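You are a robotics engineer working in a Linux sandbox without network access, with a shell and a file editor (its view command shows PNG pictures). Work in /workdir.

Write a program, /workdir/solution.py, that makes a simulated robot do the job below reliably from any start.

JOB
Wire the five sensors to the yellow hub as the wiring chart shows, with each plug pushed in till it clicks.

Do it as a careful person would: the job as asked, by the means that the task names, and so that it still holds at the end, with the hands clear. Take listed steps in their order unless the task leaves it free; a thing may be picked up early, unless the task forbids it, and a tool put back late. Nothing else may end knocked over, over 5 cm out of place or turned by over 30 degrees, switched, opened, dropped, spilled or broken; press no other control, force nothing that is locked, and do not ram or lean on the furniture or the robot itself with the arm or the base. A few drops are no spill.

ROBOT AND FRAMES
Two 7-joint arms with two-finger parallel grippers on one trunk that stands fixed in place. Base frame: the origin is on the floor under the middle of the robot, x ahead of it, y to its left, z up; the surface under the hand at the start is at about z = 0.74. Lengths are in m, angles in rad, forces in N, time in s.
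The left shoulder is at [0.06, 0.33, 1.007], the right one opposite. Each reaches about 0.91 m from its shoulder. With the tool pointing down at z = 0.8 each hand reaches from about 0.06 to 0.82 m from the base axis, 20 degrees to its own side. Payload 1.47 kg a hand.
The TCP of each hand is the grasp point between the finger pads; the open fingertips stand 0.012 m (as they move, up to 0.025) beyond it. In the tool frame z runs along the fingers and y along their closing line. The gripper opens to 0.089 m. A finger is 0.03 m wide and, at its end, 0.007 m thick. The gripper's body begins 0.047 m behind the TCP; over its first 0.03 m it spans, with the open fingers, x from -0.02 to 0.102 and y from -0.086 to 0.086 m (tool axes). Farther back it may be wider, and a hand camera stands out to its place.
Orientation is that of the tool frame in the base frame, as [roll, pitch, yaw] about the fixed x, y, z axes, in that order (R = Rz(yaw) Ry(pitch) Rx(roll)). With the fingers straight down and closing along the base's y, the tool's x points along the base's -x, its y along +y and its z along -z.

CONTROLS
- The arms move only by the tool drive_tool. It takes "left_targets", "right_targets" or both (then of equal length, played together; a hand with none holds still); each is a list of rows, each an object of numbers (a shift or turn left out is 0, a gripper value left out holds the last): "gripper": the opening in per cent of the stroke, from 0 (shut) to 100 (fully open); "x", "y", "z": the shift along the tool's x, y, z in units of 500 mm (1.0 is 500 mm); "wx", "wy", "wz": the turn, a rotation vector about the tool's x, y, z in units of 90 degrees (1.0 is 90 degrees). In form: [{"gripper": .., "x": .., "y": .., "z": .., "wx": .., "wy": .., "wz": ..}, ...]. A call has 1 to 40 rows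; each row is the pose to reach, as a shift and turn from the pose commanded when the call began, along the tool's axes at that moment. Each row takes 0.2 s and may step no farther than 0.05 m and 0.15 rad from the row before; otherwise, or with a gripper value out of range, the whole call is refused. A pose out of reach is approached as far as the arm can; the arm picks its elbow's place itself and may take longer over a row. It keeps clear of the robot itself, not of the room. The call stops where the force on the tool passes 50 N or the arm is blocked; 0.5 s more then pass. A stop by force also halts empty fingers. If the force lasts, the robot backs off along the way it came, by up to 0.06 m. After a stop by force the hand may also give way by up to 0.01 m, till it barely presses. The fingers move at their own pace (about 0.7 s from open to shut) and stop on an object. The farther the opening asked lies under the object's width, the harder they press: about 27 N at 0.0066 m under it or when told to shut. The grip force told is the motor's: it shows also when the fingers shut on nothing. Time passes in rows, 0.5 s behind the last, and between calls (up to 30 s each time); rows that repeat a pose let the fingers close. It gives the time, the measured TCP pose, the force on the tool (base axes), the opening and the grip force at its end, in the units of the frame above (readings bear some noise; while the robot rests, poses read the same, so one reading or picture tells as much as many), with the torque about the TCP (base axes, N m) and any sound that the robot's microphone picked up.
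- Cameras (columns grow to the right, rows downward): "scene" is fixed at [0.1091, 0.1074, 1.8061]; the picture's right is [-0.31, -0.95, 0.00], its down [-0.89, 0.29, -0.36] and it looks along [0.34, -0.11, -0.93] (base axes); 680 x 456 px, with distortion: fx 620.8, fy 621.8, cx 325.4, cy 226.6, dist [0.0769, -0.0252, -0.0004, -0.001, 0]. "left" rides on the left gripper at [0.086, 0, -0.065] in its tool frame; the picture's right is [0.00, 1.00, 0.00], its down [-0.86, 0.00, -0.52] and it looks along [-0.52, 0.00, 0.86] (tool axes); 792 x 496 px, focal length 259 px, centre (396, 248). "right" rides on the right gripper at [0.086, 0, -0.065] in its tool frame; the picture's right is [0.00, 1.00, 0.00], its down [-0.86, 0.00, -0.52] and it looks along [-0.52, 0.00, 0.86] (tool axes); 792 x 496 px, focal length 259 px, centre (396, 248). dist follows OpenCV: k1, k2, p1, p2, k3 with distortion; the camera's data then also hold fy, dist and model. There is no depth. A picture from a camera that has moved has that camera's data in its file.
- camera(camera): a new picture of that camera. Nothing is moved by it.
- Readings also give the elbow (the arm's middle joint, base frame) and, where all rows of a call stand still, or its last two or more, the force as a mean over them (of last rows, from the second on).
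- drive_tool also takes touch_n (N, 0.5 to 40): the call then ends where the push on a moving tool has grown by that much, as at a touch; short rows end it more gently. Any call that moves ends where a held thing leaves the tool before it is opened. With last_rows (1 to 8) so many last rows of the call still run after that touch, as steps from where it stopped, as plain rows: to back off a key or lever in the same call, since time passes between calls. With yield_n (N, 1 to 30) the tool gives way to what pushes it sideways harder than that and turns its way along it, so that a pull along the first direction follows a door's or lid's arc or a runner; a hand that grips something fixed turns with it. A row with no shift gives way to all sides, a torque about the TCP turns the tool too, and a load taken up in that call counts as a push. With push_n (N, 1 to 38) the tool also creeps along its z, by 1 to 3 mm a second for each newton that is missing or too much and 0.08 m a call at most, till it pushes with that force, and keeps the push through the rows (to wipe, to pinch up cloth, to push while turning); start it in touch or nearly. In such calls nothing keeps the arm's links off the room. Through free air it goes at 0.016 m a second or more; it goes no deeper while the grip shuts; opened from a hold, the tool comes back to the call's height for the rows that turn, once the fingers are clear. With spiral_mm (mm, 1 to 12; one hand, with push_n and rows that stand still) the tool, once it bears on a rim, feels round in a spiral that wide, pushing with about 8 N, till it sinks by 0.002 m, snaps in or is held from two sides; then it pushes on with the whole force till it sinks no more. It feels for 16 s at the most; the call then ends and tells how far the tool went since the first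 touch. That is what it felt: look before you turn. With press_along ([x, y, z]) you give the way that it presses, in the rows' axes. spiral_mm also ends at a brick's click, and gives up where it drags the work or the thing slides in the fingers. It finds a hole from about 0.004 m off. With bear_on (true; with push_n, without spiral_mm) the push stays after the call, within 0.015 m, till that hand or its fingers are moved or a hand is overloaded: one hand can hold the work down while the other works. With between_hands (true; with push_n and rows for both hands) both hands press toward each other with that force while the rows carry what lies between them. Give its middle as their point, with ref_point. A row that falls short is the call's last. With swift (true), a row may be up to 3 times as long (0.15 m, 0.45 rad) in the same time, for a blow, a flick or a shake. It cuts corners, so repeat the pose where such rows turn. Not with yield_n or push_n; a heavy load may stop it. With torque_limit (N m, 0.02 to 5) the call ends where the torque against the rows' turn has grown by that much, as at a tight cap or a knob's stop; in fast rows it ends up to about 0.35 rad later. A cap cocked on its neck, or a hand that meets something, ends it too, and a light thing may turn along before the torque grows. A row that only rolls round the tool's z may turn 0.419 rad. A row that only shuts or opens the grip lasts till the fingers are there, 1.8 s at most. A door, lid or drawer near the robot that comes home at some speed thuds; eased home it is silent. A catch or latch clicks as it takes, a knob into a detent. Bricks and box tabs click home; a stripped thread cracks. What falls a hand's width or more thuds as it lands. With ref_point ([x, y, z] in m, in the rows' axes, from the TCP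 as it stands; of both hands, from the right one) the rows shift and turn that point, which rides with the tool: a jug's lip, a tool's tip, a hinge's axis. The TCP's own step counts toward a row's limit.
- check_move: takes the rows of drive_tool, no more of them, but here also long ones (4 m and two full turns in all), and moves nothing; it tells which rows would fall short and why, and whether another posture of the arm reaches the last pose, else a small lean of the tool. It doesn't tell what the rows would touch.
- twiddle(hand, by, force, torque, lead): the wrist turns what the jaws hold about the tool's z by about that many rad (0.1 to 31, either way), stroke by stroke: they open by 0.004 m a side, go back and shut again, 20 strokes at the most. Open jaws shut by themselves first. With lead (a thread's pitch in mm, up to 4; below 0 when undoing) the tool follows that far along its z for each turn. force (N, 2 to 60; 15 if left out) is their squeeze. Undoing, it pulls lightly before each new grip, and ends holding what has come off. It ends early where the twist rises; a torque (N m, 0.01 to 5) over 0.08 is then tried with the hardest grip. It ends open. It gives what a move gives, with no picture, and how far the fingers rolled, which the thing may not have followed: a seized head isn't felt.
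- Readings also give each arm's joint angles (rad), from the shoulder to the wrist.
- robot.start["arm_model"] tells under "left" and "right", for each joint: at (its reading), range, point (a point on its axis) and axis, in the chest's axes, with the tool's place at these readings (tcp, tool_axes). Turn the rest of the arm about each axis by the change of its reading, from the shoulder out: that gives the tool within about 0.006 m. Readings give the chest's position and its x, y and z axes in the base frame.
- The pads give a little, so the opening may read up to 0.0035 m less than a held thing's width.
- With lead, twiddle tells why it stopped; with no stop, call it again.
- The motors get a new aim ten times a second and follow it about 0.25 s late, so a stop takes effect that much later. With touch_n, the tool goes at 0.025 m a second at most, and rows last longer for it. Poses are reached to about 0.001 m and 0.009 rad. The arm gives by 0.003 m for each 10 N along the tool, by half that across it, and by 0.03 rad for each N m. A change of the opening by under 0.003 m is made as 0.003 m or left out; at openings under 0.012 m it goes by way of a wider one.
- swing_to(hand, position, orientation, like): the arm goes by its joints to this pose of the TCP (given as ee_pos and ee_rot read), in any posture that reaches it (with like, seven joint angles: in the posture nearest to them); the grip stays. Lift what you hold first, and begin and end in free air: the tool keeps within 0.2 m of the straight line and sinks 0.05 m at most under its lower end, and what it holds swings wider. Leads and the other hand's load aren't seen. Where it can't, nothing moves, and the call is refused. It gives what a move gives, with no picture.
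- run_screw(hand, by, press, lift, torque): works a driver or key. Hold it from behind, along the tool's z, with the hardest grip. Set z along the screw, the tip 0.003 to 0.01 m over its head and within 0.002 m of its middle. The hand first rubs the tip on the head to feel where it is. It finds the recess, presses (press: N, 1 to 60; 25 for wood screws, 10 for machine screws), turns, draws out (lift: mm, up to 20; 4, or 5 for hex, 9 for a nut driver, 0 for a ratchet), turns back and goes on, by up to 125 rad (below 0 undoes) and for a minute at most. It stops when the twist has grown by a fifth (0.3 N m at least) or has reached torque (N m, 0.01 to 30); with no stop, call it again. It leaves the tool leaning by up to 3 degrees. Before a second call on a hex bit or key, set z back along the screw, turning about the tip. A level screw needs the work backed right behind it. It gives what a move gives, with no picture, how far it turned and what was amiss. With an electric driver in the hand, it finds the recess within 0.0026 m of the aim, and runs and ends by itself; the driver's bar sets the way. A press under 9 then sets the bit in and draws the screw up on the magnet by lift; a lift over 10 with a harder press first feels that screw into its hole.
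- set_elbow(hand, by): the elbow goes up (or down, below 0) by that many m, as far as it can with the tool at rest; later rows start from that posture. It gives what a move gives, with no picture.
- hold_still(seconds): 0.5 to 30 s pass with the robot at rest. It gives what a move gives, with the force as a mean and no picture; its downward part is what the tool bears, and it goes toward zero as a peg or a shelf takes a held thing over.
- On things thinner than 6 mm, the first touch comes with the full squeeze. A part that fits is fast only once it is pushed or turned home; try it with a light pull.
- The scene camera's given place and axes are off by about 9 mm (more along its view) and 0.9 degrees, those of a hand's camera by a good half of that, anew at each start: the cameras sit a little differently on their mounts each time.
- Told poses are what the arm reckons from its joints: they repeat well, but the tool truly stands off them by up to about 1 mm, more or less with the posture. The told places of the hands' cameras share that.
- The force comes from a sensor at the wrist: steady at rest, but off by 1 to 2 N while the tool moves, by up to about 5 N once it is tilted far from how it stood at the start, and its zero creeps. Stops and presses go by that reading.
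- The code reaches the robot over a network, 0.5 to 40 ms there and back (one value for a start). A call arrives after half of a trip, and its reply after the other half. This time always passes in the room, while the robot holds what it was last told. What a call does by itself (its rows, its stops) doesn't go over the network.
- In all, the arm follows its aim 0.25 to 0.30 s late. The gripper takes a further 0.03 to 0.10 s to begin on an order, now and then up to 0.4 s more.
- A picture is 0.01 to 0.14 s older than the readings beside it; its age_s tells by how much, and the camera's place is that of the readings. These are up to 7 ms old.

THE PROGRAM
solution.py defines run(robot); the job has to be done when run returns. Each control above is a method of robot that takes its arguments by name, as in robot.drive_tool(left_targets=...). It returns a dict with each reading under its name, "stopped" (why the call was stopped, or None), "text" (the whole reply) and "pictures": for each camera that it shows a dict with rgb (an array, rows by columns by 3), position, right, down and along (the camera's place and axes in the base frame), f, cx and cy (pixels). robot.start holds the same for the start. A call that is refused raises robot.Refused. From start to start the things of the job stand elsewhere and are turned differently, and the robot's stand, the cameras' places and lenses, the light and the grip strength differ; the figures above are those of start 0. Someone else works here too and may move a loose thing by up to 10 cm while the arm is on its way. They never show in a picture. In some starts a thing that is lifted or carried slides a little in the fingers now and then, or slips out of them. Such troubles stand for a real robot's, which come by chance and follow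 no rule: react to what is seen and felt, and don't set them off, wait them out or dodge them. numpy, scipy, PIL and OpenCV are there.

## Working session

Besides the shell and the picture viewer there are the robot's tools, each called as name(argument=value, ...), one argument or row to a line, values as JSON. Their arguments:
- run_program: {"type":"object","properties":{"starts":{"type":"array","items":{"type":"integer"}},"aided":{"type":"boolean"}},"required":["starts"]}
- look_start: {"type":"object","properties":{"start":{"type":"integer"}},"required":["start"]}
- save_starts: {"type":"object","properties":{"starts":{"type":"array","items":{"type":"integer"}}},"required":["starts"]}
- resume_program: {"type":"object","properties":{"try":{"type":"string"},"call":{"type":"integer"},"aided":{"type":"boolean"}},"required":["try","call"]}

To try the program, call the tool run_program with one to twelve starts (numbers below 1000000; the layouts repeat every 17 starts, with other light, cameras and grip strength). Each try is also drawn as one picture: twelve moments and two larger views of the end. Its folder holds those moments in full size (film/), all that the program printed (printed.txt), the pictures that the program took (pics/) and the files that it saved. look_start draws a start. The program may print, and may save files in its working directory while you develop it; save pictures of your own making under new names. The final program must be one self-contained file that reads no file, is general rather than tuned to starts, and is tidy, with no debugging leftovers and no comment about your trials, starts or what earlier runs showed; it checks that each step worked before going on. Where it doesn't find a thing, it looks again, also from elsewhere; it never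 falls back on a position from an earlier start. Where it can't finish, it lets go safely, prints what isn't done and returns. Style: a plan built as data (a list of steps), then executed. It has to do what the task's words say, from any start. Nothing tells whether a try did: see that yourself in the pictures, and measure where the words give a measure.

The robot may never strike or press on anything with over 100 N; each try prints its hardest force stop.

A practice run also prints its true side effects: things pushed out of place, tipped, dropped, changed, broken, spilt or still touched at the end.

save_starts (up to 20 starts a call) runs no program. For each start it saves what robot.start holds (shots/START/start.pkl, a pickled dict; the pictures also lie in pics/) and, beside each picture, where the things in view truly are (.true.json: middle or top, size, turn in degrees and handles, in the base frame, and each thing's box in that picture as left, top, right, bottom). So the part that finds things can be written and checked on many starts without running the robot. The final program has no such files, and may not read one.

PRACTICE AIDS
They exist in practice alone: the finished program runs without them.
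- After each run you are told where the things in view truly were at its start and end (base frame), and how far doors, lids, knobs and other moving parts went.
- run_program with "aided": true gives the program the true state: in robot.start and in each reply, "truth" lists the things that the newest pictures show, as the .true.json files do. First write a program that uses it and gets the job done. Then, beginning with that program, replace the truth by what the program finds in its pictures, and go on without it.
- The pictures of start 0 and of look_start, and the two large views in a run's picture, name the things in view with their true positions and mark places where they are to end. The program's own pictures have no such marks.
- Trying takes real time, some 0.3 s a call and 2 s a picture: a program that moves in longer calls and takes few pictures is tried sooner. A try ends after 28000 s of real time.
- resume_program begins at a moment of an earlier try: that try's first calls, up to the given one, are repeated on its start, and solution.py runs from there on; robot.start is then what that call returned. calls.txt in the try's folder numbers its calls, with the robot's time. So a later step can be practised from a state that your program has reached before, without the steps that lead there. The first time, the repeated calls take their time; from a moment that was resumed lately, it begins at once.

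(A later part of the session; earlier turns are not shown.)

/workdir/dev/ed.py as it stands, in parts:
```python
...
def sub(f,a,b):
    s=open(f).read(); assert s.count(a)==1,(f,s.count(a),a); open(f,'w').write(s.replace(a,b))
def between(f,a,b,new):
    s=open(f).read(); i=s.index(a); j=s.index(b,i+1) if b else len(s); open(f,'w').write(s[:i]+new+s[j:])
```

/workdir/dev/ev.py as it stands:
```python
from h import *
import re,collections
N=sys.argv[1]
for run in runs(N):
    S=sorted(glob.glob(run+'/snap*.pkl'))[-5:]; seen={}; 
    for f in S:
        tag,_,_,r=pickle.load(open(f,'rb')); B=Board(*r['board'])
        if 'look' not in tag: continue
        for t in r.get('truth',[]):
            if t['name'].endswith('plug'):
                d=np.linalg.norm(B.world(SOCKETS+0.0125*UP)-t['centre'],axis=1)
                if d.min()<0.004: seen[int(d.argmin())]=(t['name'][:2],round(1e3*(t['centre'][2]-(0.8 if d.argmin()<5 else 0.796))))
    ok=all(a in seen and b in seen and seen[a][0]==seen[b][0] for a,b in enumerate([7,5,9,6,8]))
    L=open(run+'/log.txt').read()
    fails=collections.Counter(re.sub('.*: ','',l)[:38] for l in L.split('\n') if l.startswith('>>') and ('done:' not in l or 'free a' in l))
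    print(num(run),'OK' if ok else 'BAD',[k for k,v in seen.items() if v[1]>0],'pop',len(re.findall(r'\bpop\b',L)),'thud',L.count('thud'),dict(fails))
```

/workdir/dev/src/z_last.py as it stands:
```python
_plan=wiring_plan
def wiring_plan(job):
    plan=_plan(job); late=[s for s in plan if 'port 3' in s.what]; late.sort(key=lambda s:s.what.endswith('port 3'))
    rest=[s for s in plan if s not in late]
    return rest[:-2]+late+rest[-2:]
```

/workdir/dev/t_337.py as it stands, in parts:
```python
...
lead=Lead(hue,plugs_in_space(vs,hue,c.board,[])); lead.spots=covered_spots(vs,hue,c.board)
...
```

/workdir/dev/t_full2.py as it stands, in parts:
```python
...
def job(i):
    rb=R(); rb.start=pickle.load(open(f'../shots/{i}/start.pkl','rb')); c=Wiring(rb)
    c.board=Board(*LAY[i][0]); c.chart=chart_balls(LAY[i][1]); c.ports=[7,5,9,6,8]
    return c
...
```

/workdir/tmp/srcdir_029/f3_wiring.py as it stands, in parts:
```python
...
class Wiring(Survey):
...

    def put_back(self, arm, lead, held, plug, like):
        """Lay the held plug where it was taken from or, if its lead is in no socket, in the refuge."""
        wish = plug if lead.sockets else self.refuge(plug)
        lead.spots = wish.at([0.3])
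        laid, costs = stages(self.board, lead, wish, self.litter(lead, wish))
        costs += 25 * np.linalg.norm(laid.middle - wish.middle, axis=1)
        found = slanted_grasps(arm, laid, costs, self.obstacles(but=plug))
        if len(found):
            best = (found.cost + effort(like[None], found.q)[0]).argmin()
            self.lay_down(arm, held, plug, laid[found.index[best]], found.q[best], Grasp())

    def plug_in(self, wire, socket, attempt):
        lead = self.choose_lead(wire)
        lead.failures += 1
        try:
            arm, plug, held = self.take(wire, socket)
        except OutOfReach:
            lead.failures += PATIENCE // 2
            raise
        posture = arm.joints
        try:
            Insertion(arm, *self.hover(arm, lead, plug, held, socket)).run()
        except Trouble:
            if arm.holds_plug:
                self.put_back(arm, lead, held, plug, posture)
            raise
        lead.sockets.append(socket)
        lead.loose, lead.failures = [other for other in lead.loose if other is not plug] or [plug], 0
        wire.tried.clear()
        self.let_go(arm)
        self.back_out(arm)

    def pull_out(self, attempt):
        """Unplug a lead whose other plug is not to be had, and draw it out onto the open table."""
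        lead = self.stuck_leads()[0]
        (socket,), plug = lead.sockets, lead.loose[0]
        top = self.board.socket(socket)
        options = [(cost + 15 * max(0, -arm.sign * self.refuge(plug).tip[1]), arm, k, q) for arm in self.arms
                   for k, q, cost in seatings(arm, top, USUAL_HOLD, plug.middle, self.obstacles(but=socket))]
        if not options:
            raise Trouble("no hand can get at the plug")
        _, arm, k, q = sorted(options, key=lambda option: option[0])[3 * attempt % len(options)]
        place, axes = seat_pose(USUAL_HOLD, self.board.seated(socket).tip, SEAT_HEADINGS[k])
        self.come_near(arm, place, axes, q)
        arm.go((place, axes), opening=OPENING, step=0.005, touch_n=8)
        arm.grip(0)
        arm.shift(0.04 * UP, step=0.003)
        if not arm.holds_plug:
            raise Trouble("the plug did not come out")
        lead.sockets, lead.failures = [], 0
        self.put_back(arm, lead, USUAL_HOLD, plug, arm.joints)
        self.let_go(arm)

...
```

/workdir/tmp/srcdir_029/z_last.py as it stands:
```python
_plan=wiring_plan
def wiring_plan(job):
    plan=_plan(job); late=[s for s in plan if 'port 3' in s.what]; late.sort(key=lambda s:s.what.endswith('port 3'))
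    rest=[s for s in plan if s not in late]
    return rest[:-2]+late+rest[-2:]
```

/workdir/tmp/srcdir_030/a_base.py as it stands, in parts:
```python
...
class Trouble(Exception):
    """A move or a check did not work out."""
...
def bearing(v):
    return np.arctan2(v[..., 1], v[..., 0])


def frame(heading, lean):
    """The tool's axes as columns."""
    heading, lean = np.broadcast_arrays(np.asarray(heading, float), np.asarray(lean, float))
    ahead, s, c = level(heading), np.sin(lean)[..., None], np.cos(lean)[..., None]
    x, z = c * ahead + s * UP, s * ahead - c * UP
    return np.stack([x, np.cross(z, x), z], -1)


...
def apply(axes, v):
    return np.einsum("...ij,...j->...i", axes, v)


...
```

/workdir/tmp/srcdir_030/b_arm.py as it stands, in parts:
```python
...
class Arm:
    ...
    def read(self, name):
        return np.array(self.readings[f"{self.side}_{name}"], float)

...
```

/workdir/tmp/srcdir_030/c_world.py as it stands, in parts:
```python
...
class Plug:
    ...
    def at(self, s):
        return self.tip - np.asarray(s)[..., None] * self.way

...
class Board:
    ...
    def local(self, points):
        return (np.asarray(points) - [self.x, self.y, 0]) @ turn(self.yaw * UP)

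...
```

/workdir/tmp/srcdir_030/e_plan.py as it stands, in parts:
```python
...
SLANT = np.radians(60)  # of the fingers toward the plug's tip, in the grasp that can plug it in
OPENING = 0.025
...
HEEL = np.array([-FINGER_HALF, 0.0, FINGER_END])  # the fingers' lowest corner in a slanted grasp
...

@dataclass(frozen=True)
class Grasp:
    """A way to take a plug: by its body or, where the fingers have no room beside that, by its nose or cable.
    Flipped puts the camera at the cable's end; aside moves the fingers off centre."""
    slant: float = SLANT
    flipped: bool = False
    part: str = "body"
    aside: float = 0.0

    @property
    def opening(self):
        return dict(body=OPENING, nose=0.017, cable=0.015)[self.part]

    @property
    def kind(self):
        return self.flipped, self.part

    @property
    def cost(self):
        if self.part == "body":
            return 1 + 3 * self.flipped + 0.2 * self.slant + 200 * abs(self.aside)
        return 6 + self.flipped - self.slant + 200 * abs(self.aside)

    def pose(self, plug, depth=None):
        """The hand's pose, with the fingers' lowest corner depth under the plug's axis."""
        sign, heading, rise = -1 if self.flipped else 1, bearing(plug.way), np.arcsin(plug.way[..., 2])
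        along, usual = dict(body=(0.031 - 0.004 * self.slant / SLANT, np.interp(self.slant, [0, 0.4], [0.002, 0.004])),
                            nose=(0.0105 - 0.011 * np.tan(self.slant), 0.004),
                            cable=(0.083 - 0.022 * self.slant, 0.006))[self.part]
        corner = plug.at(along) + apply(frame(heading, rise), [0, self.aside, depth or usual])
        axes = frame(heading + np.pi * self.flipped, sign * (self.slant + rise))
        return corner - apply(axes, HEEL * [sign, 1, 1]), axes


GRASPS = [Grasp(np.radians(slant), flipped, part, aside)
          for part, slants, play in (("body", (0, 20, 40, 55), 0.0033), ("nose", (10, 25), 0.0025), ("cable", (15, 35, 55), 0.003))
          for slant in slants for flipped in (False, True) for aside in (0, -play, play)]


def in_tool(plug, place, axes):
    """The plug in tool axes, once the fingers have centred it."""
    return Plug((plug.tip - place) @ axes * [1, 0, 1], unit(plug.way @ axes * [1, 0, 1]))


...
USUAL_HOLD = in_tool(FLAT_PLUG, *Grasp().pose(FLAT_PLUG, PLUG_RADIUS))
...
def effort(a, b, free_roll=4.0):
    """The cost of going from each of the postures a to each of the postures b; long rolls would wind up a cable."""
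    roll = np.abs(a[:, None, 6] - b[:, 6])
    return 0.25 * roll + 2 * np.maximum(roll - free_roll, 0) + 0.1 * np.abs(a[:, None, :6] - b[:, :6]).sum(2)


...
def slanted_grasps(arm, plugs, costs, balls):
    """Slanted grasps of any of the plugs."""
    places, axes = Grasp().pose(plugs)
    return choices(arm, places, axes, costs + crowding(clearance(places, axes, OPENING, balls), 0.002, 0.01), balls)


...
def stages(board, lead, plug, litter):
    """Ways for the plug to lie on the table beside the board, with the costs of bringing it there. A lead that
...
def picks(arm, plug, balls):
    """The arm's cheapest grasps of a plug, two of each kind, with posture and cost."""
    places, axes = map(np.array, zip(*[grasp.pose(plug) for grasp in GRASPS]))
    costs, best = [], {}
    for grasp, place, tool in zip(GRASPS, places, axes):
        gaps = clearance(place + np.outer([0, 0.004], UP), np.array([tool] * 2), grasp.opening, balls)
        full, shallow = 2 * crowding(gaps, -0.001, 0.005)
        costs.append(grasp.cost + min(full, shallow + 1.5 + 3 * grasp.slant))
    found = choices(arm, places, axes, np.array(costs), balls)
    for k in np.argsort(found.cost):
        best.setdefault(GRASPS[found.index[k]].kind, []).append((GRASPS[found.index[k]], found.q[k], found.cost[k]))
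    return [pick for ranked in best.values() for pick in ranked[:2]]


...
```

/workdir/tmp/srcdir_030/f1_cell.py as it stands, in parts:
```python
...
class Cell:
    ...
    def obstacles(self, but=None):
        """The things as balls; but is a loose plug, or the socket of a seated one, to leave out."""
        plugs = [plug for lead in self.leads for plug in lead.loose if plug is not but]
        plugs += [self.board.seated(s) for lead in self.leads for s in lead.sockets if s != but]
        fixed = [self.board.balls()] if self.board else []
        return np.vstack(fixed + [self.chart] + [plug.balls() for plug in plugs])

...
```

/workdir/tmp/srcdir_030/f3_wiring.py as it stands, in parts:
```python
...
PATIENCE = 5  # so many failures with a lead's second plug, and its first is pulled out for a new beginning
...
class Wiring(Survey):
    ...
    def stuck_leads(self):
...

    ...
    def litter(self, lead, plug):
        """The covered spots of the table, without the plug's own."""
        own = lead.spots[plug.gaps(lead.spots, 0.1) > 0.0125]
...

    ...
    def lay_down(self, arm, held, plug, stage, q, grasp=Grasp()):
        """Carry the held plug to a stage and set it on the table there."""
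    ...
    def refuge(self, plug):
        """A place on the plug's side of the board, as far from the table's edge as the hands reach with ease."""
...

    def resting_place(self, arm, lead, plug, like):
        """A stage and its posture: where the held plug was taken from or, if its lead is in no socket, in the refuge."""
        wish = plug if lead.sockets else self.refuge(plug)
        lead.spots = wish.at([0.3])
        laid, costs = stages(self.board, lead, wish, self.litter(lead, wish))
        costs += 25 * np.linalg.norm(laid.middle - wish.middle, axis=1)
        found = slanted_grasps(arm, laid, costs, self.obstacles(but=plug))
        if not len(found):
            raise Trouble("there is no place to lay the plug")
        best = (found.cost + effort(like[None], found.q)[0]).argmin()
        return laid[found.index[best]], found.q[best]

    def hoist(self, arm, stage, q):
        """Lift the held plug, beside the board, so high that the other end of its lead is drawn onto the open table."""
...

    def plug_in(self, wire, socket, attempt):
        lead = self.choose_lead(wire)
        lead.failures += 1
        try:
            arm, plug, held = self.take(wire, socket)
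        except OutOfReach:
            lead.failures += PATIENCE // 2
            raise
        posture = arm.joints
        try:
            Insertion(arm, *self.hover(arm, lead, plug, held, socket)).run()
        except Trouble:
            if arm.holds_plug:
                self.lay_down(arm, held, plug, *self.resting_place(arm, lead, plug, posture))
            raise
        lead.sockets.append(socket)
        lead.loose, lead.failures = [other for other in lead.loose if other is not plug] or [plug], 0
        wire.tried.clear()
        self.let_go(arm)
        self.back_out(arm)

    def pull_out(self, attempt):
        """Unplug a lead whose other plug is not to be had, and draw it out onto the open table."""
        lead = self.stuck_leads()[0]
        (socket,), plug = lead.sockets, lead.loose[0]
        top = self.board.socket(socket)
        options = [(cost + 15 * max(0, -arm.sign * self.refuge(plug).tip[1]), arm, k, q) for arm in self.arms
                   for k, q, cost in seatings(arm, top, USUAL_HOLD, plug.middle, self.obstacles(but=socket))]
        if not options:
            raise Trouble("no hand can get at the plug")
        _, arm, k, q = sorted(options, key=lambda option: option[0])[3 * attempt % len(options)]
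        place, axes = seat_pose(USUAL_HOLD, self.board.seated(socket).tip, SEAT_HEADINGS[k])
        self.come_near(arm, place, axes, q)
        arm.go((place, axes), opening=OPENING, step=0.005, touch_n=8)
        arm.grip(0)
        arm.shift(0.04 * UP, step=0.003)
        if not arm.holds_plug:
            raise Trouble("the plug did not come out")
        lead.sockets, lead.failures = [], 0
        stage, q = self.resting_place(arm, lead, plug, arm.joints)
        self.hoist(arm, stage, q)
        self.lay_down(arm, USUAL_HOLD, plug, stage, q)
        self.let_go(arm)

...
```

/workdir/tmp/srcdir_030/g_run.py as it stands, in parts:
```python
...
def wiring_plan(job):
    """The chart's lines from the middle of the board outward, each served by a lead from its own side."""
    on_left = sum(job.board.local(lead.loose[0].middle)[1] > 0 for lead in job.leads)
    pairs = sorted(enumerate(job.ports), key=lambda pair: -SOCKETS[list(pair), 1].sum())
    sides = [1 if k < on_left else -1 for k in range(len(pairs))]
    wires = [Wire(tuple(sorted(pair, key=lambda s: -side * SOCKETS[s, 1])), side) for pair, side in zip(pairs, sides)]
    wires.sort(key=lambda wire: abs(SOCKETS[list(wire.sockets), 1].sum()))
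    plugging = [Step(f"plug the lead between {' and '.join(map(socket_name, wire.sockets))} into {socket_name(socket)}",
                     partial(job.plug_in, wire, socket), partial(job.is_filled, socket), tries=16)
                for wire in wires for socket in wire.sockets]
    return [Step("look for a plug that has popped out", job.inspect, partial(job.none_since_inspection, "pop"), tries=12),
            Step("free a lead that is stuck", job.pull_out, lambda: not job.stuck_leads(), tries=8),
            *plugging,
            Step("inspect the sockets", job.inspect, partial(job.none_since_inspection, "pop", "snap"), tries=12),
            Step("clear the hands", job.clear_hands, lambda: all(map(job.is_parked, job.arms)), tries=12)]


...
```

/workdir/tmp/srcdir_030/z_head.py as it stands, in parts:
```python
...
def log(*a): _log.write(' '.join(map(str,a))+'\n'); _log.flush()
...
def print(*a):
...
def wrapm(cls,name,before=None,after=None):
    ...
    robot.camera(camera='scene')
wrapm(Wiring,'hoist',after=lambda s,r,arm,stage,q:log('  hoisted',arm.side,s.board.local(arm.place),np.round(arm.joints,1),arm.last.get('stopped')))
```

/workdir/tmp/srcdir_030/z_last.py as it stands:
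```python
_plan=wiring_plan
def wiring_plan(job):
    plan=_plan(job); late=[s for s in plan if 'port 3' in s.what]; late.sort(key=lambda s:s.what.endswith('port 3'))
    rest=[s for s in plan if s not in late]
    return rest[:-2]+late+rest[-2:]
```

```bash
cd /workdir/runs; for d in 02[4-9]_* 030_*; do f=$d/printed.txt; [ -f $d/log.txt ] && f=$d/log.txt; echo -n "$d:$(grep -c 'free a lead' $f)/$(grep -c 'plug the lead\|^>> .*\(sensor\|port\)' $f) "; done; echo; cd ../dev; python3 ev.py 029; python3 ev.py 030
```

```text
024_start51:0/0 025_start57:0/0 026_start107:0/12 026_start108:0/11 026_start109:0/15 026_start110:0/12 026_start111:0/14 026_start112:1/33 026_start113:0/11 026_start114:1/20 026_start115:0/11 026_start116:0/18 026_start117:0/11 026_start118:0/14 027_start112:0/0 028_start204:0/12 028_start205:0/16 028_start206:0/11 028_start207:0/11 028_start208:0/10 028_start209:0/14 028_start210:1/19 028_start211:0/11 028_start212:0/16 028_start213:0/10 028_start214:6/37 028_start215:0/11 029_start301:0/15 029_start303:4/33 029_start304:3/27 029_start305:0/13 029_start306:0/11 029_start307:0/17 029_start309:0/12 029_start310:0/11 029_start312:0/12 029_start314:0/12 029_start315:2/28 029_start316:5/44 030_start318:2/13 030_start319:2/12 030_start320:2/18 030_start321:3/22 030_start323:2/16 030_start325:2/15 030_start326:4/33 030_start329:2/18 030_start332:2/18 030_start333:2/21 030_start337:1/46 030_start350:2/46 
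301 OK [] pop 0 thud 0 {'the plug slid out of the fingers': 1, 'the fingers did not close on the plug': 1, 'the plug did not find the hole': 2, 'the plug does not lie flat in the fing': 1}
303 OK [] pop 4 thud 0 {'the plug slid out of the fingers': 1, 'no loose plug of the lead is in sight': 5, 'free a lead that is stuck': 4, 'the plug does not lie flat in the fing': 6, 'the fingers did not close on the plug': 6, 'no hand can take the plug to its socke': 1}
304 OK [] pop 3 thud 0 {'the plug did not find the hole': 3, 'the plug is not where it was seen': 1, 'no hand can take the plug to its socke': 8, 'free a lead that is stuck': 3, 'something is in the way of the hand': 1, '>> there is no room for a second view': 1, 'the plug slid out of the fingers': 1}
305 OK [] pop 0 thud 0 {'the plug does not lie flat in the fing': 1, 'the plug did not click': 2}
306 OK [6] pop 0 thud 0 {'the plug slid out of the fingers': 1}
307 OK [] pop 1 thud 0 {'the plug does not lie flat in the fing': 1, '>> port 5 is empty again': 1, 'the plug has left the fingers': 1, 'the plug did not click': 2, 'the plug is not where it was seen': 1}
309 OK [] pop 0 thud 0 {'something is in the way of the hand': 1, 'the fingers did not close on the plug': 1}
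310 OK [] pop 0 thud 0 {'the plug did not find the hole': 1}
312 OK [] pop 0 thud 0 {'something is in the way of the hand': 1, 'the plug did not find the hole': 1}
314 OK [] pop 0 thud 0 {'something is in the way of the hand': 1, 'the plug did not find the hole': 1}
315 OK [] pop 2 thud 0 {'the plug did not find the hole': 2, 'the fingers did not close on the plug': 4, 'it found no way there; nothing moved': 1, 'something is in the way of the hand': 2, 'no loose plug of the lead is in sight': 2, 'free a lead that is stuck': 2, 'the plug slid out of the fingers': 5, 'the plug is not where it was seen': 1}
316 OK [] pop 6 thud 0 {'the plug is not where it was seen': 3, 'the fingers did not close on the plug': 3, 'the force on the tool changed by as mu': 1, 'the held thing left the tool; the comm': 2, '>> port 2 is empty again': 1, 'the plug slid out of the fingers': 4, 'no hand can take the plug to its socke': 4, 'the plug does not lie flat in the fing': 4, 'something is in the way of the hand': 2, 'free a lead that is stuck': 4, 'no loose plug of the lead is in sight': 5}
318 OK [] pop 2 thud 0 {'free a lead that is stuck': 2, 'the plug did not click': 1}
319 OK [] pop 2 thud 0 {'free a lead that is stuck': 2}
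320 OK [] pop 2 thud 0 {'something is in the way of the hand': 1, 'free a lead that is stuck': 2, 'the plug is not where it was seen': 2, 'the plug did not find the hole': 2, 'the plug did not click': 1}
321 OK [3] pop 3 thud 0 {'free a lead that is stuck': 3, 'the plug slid out of the fingers': 2, 'the plug does not lie flat in the fing': 1, 'the plug did not click': 1, 'the fingers did not close on the plug': 5}
323 OK [] pop 2 thud 0 {'free a lead that is stuck': 2, 'the plug did not find the hole': 1, 'the plug did not click': 2, 'something is in the way of the hand': 1}
325 OK [4] pop 2 thud 0 {'free a lead that is stuck': 2, 'the plug did not find the hole': 2, 'the plug did not click': 1}
326 OK [] pop 6 thud 0 {'the plug does not lie flat in the fing': 3, 'the plug slid out of the fingers': 1, 'something is in the way of the hand': 1, 'free a lead that is stuck': 4, '>> there is no room for a second view': 1, 'the plug is not where it was seen': 2, 'no loose plug of the lead is in sight': 1, '>> sensor 5 from the left is empty aga': 1, '>> port 4 is empty again': 1, 'the fingers did not close on the plug': 5, 'no hand can take the plug to its socke': 1, 'the plug did not find the hole': 1}
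329 OK [] pop 2 thud 0 {'the plug did not click': 1, 'free a lead that is stuck': 2, '>> there is no room for a second view': 2, 'the plug met no socket': 1, 'something is in the way of the hand': 2, 'the fingers did not close on the plug': 1, 'the plug is not where it was seen': 1, '>> no hand can look at [0.97 0.54 0.74': 1}
332 OK [] pop 2 thud 0 {'free a lead that is stuck': 2, 'the plug does not come to lie within r': 4, 'the plug did not click': 1, 'the plug slid out of the fingers': 1}
333 OK [] pop 4 thud 0 {'row 1 steps farther than a row can; no': 1, 'the plug did not click': 1, '>> port 2 is empty again': 1, '>> sensor 4 from the left is empty aga': 1, 'the right hand fell short (None)': 1, 'free a lead that is stuck': 1, 'the plug slid out of the fingers': 3}
337 BAD [] pop 1 thud 0 {'free a lead that is stuck': 1, 'no hand can take the plug to its socke': 34, 'the plug did not click': 1, 'sensor 1 from the left': 1, 'port 3': 1}
350 BAD [8] pop 3 thud 3 {'row 1 steps farther than a row can; no': 1, 'the fingers did not close on the plug': 1, 'free a lead that is stuck': 1, 'the held thing left the tool; the comm': 1, 'no loose plug of the lead is in sight': 29, '>> sensor 5 from the left is empty aga': 1, 'the plug is not where it was seen': 1, 'sensor 1 from the left': 1, 'port 3': 1}
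```

```bash
cd /workdir/dev; python3 - <<'E'
from ed import *
between('e_plan.py','@dataclass(frozen=True)\nclass Grasp','def in_tool','''@dataclass(frozen=True)
class Grasp:
    """A way to take a plug: by its body or, where the fingers have no room beside that, by its nose or cable.
    A slant below 0 is toward the cable; flipped puts the camera at the cable's end; aside moves the fingers off centre."""
    slant: float = SLANT
    flipped: bool = False
    part: str = "body"
    aside: float = 0.0

    @property
    def opening(self):
        return dict(body=OPENING, nose=0.017, cable=0.015)[self.part]

    @property
    def kind(self):
        return self.flipped, self.part, self.slant < 0

    @property
    def cost(self):
        if self.part == "body" and self.slant >= 0:
            return 1 + 3 * self.flipped + 0.2 * self.slant + 200 * abs(self.aside)
        return 6 + self.flipped - self.slant + 200 * abs(self.aside)

    def pose(self, plug, depth=None):
        """The hand's pose, with the fingers' lowest corner depth under the plug's axis."""
        sign, heading, rise = -1 if self.flipped else 1, bearing(plug.way), np.arcsin(plug.way[..., 2])
        along, usual = dict(body=(0.031 - 0.004 * self.slant / SLANT, np.interp(abs(self.slant), [0, 0.4], [0.002, 0.004])),
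                            nose=(0.0105 - 0.011 * np.tan(self.slant), 0.004),
                            cable=(0.083 - 0.022 * self.slant, 0.006))[self.part]
        heel = HEEL * [sign, 1, 1]
        if self.slant < 0:
            along, heel = dict(body=0.022, cable=0.06 - 0.012 * self.slant)[self.part], heel * [-1, 1, 1]
        corner = plug.at(along) + apply(frame(heading, rise), [0, self.aside, depth or usual])
        axes = frame(heading + np.pi * self.flipped, sign * (self.slant + rise))
        return corner - apply(axes, heel), axes


GRASPS = [Grasp(np.radians(slant), flipped, part, aside)
          for part, slants, play in (("body", (-45, -20, 0, 20, 40, 55), 0.0033), ("nose", (10, 25), 0.0025),
                                     ("cable", (-35, -12, 15, 35, 55), 0.003))
          for slant in slants for flipped in (False, True) for aside in (0, -play, play)]


''')
sub('e_plan.py','shallow + 1.5 + 3 * grasp.slant','shallow + 1.5 + 3 * abs(grasp.slant)')
between('f3_wiring.py','    def resting_place','    def plug_in','''    def put_back(self, arm, lead, held, plug, like):
        """Lay the held plug where it was taken from or, if its lead is in no socket, in the refuge."""
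        wish = plug if lead.sockets else self.refuge(plug)
        lead.spots = wish.at([0.3])
        laid, costs = stages(self.board, lead, wish, self.litter(lead, wish))
        costs += 25 * np.linalg.norm(laid.middle - wish.middle, axis=1)
        found = slanted_grasps(arm, laid, costs, self.obstacles(but=plug))
        if not len(found):
            raise Trouble("there is no place to lay the plug")
        best = (found.cost + effort(like[None], found.q)[0]).argmin()
        self.lay_down(arm, held, plug, laid[found.index[best]], found.q[best])

''')
sub('f3_wiring.py','self.lay_down(arm, held, plug, *self.resting_place(arm, lead, plug, posture))','self.put_back(arm, lead, held, plug, posture)')
sub('f3_wiring.py','''        stage, q = self.resting_place(arm, lead, plug, arm.joints)
        self.hoist(arm, stage, q)
        self.lay_down(arm, USUAL_HOLD, plug, stage, q)
''','''        self.put_back(arm, lead, USUAL_HOLD, plug, arm.joints)
''')
sub('z_head.py',"wrapm(Wiring,'hoist',after=lambda s,r,arm,stage,q:log('  hoisted',arm.side,s.board.local(arm.place),np.round(arm.joints,1),arm.last.get('stopped')))\n","")
sub('g_run.py','tries=16)','tries=32)')
sub('g_run.py','lambda: not job.stuck_leads(), tries=8)','lambda: not job.stuck_leads(), tries=16)')
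s=open('g_run.py').read(); open('g_run.py','w').write(s.replace('tries=12','tries=24'))
E
head -30 h.py; ./build.sh; time python3 t_337.py
```

```text
import pickle,json,time,os,glob,sys
for _f in sorted(glob.glob('/workdir/dev/src/[a-g]*_*.py')): exec(compile(open(_f).read(),_f,'exec'))
np.set_printoptions(linewidth=220,suppress=True,precision=3)
import vis
def truth(i):
    T={}
    for n in ('scene','left','right'):
        for t in json.load(open(f'/workdir/shots/{i%17}/pics/000_{n}.true.json'))['things']: T[(t['name'],tuple(t['centre']))]=t
    return list(T.values())
BOARDS={0:(.545,-.05),1:(.595,0),2:(.595,-.15),3:(.695,0),4:(.595,0),5:(.595,-.05),6:(.695,0),7:(.595,0),8:(.695,0),9:(.645,-.1),10:(.645,-.15),11:(.545,-.05),12:(.695,-.1),13:(.595,-.1),14:(.745,-.15),15:(.695,-.1),16:(.595,-.1)}
from ds import snaps
HUES=dict(yellow=-83,orange=-48,green=-145,purple=66.6,blue=126)
def num(run): return int(run.split('start')[1])
def runs(n): return sorted(glob.glob(f'/workdir/runs/{n}_start*'),key=num)
def views(run):
    for tag,side,c,r in snaps(run):
        tool=np.array(r[side+'_ee_pos']),Rotation.from_euler('xyz',r[side+'_ee_rot']).as_matrix()
        yield tag,View(c,tool,r['mount'],r['cast']),r['board'] and Board(*r['board']),r
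def pic(run,n):
    """snapshot number n (1-based) of a run folder such as '020_start54'"""
    run='/workdir/runs/'+run; F=sorted((f for f in glob.glob(run+'/pics/*.png') if 'scene' not in f and '/000_' not in f),key=lambda f:int(os.path.basename(f).split('_')[0]))
    tag,side,c,r=pickle.load(open(f'{run}/snap{n:03d}.pkl','rb')); p=vis.load(F[n-1]); assert np.allclose(p['position'],c['position'],atol=1e-3)
    tool=np.array(r[side+'_ee_pos']),Rotation.from_euler('xyz',r[side+'_ee_rot']).as_matrix()
    v=View(dict(c,rgb=p['rgb']),tool,r['mount'],r['cast']); v.r=r; v.tag=tag; v.board=r['board'] and Board(*r['board']); v.file=F[n-1]
    return v
def u8(a,f=1): return cv2.resize(np.clip(a,0,255).astype(np.uint8),None,fx=f,fy=f,interpolation=cv2.INTER_CUBIC if f>1 else cv2.INTER_AREA)
def lab(im,t): cv2.putText(im,str(t),(5,18),0,0.55,(255,0,0),2); return im
1756 /workdir/solution.py
[0.688 0.205 0.747] 143.69746425356092
   cable -35 False 0 [ 7.8 10.2]
   cable -35 False -0.003 [ 8.3 10.6]
   cable -35 False 0.003 [ 7.8 10.1]
   cable -35 True 0 [ 7.8 10.2]
   cable -35 True -0.003 [ 8.3 10.6]
   cable -35 True 0.003 [ 7.8 10.1]
   cable -12 False 0 [8.2 9. ]
   cable -12 False -0.003 [9.1 9.9]
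   cable -12 False 0.003 [8.  8.8]
   cable -12 True 0 [8.2 9. ]
   cable -12 True -0.003 [9.1 9.9]
   cable -12 True 0.003 [8.  8.8]
   cable 15 False 0 [-0.6  1.9]
   cable 15 False -0.003 [1.3 2.9]
   cable 15 False 0.003 [-1.7  1.8]
   cable 15 True 0 [-0.6  1.9]
   cable 15 True -0.003 [1.3 2.9]
   cable 15 True 0.003 [-1.7  1.8]
   cable 35 False 0 [3.6 6.8]
   cable 35 False -0.003 [4.9 7.8]
   cable 35 False 0.003 [3.3 6.6]
   cable 35 True 0 [3.6 6.8]
   cable 35 True -0.003 [4.9 7.8]
   cable 35 True 0.003 [3.3 6.6]
   cable 55 False 0 [3.6 5.8]
   cable 55 False -0.003 [5.1 7. ]
   cable 55 False 0.003 [3.3 5.6]
[4, 0] 296
[0.697 0.218 0.747] 145.98929543408426
   cable -35 False 0 [ 8.3 10.7]
   cable -35 False -0.003 [ 8.3 10.6]
   cable -35 False 0.003 [ 8.8 11.1]
   cable -35 True 0 [ 8.3 10.7]
   cable -35 True -0.003 [ 8.3 10.6]
   cable -35 True 0.003 [ 8.8 11.1]
   cable -12 False 0 [8.8 9.6]
   cable -12 False -0.003 [8.7 9.5]
   cable -12 False 0.003 [ 9.7 10.5]
   cable -12 True 0 [8.8 9.6]
   cable -12 True -0.003 [8.7 9.5]
   cable -12 True 0.003 [ 9.7 10.5]
   cable 15 False 0 [-0.5  2.4]
   cable 15 False -0.003 [-1.6  2.3]
   cable 15 False 0.003 [1.9 3.4]
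   cable 15 True 0 [-0.5  2.4]
   cable 15 True -0.003 [-1.6  2.3]
   cable 15 True 0.003 [1.9 3.4]
   cable 35 False 0 [4.  7.2]
   cable 35 False -0.003 [3.7 7. ]
   cable 35 False 0.003 [5.2 8.2]
   cable 35 True 0 [4.  7.2]
   cable 35 True -0.003 [3.7 7. ]
   cable 35 True 0.003 [5.2 8.2]
   cable 55 False 0 [4.1 6.4]
   cable 55 False -0.003 [3.8 6.1]
   cable 55 False 0.003 [5.5 7.4]
[4, 0] 216
real	0m2.643s
user	0m2.888s
sys	0m0.072s
```

```bash
cd /workdir/dev; cat > src/z_rev.py <<'E'
_routes=routes; REV={}
def routes(arms,board,lead,plug,socket,balls,litter):
    all_=list(_routes(arms,board,lead,plug,socket,balls,litter))
    want={0:'body',2:'cable',4:'body',5:'cable',8:'body',6:'cable'}.get(socket)
    if want and not REV.get(socket):
        some=[r for r in all_ if r.grasp.slant<0 and r.grasp.part==want and np.isfinite(r.cost)]
        for r in some: r.cost-=20
    return all_
def _rev(s,r,wire,socket): REV[socket]=True
wrapm(Wiring,'best_route',after=_rev)
E
cat > src/z_force.py <<'E'
FORCED=set()
def _force(s,r,wire,socket,attempt):
    if len(wire.lead.sockets)==1 and 7 in wire.sockets and wire.sockets not in FORCED:
        FORCED.add(wire.sockets); wire.lead.failures=PATIENCE; log('  FORCED pull')
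wrapm(Wiring,'plug_in',after=_force)
E
./build.sh z_head.py z_last.py z_force.py z_rev.py; python3 -c "print([(n,n%17) for n in (354,367,371,355,349+17*2,360,362,363,357,358,365,369)])"
```

```text
1866 /workdir/solution.py
[(354, 14), (367, 10), (371, 14), (355, 15), (383, 9), (360, 3), (362, 5), (363, 6), (357, 0), (358, 1), (365, 8), (369, 12)]
```

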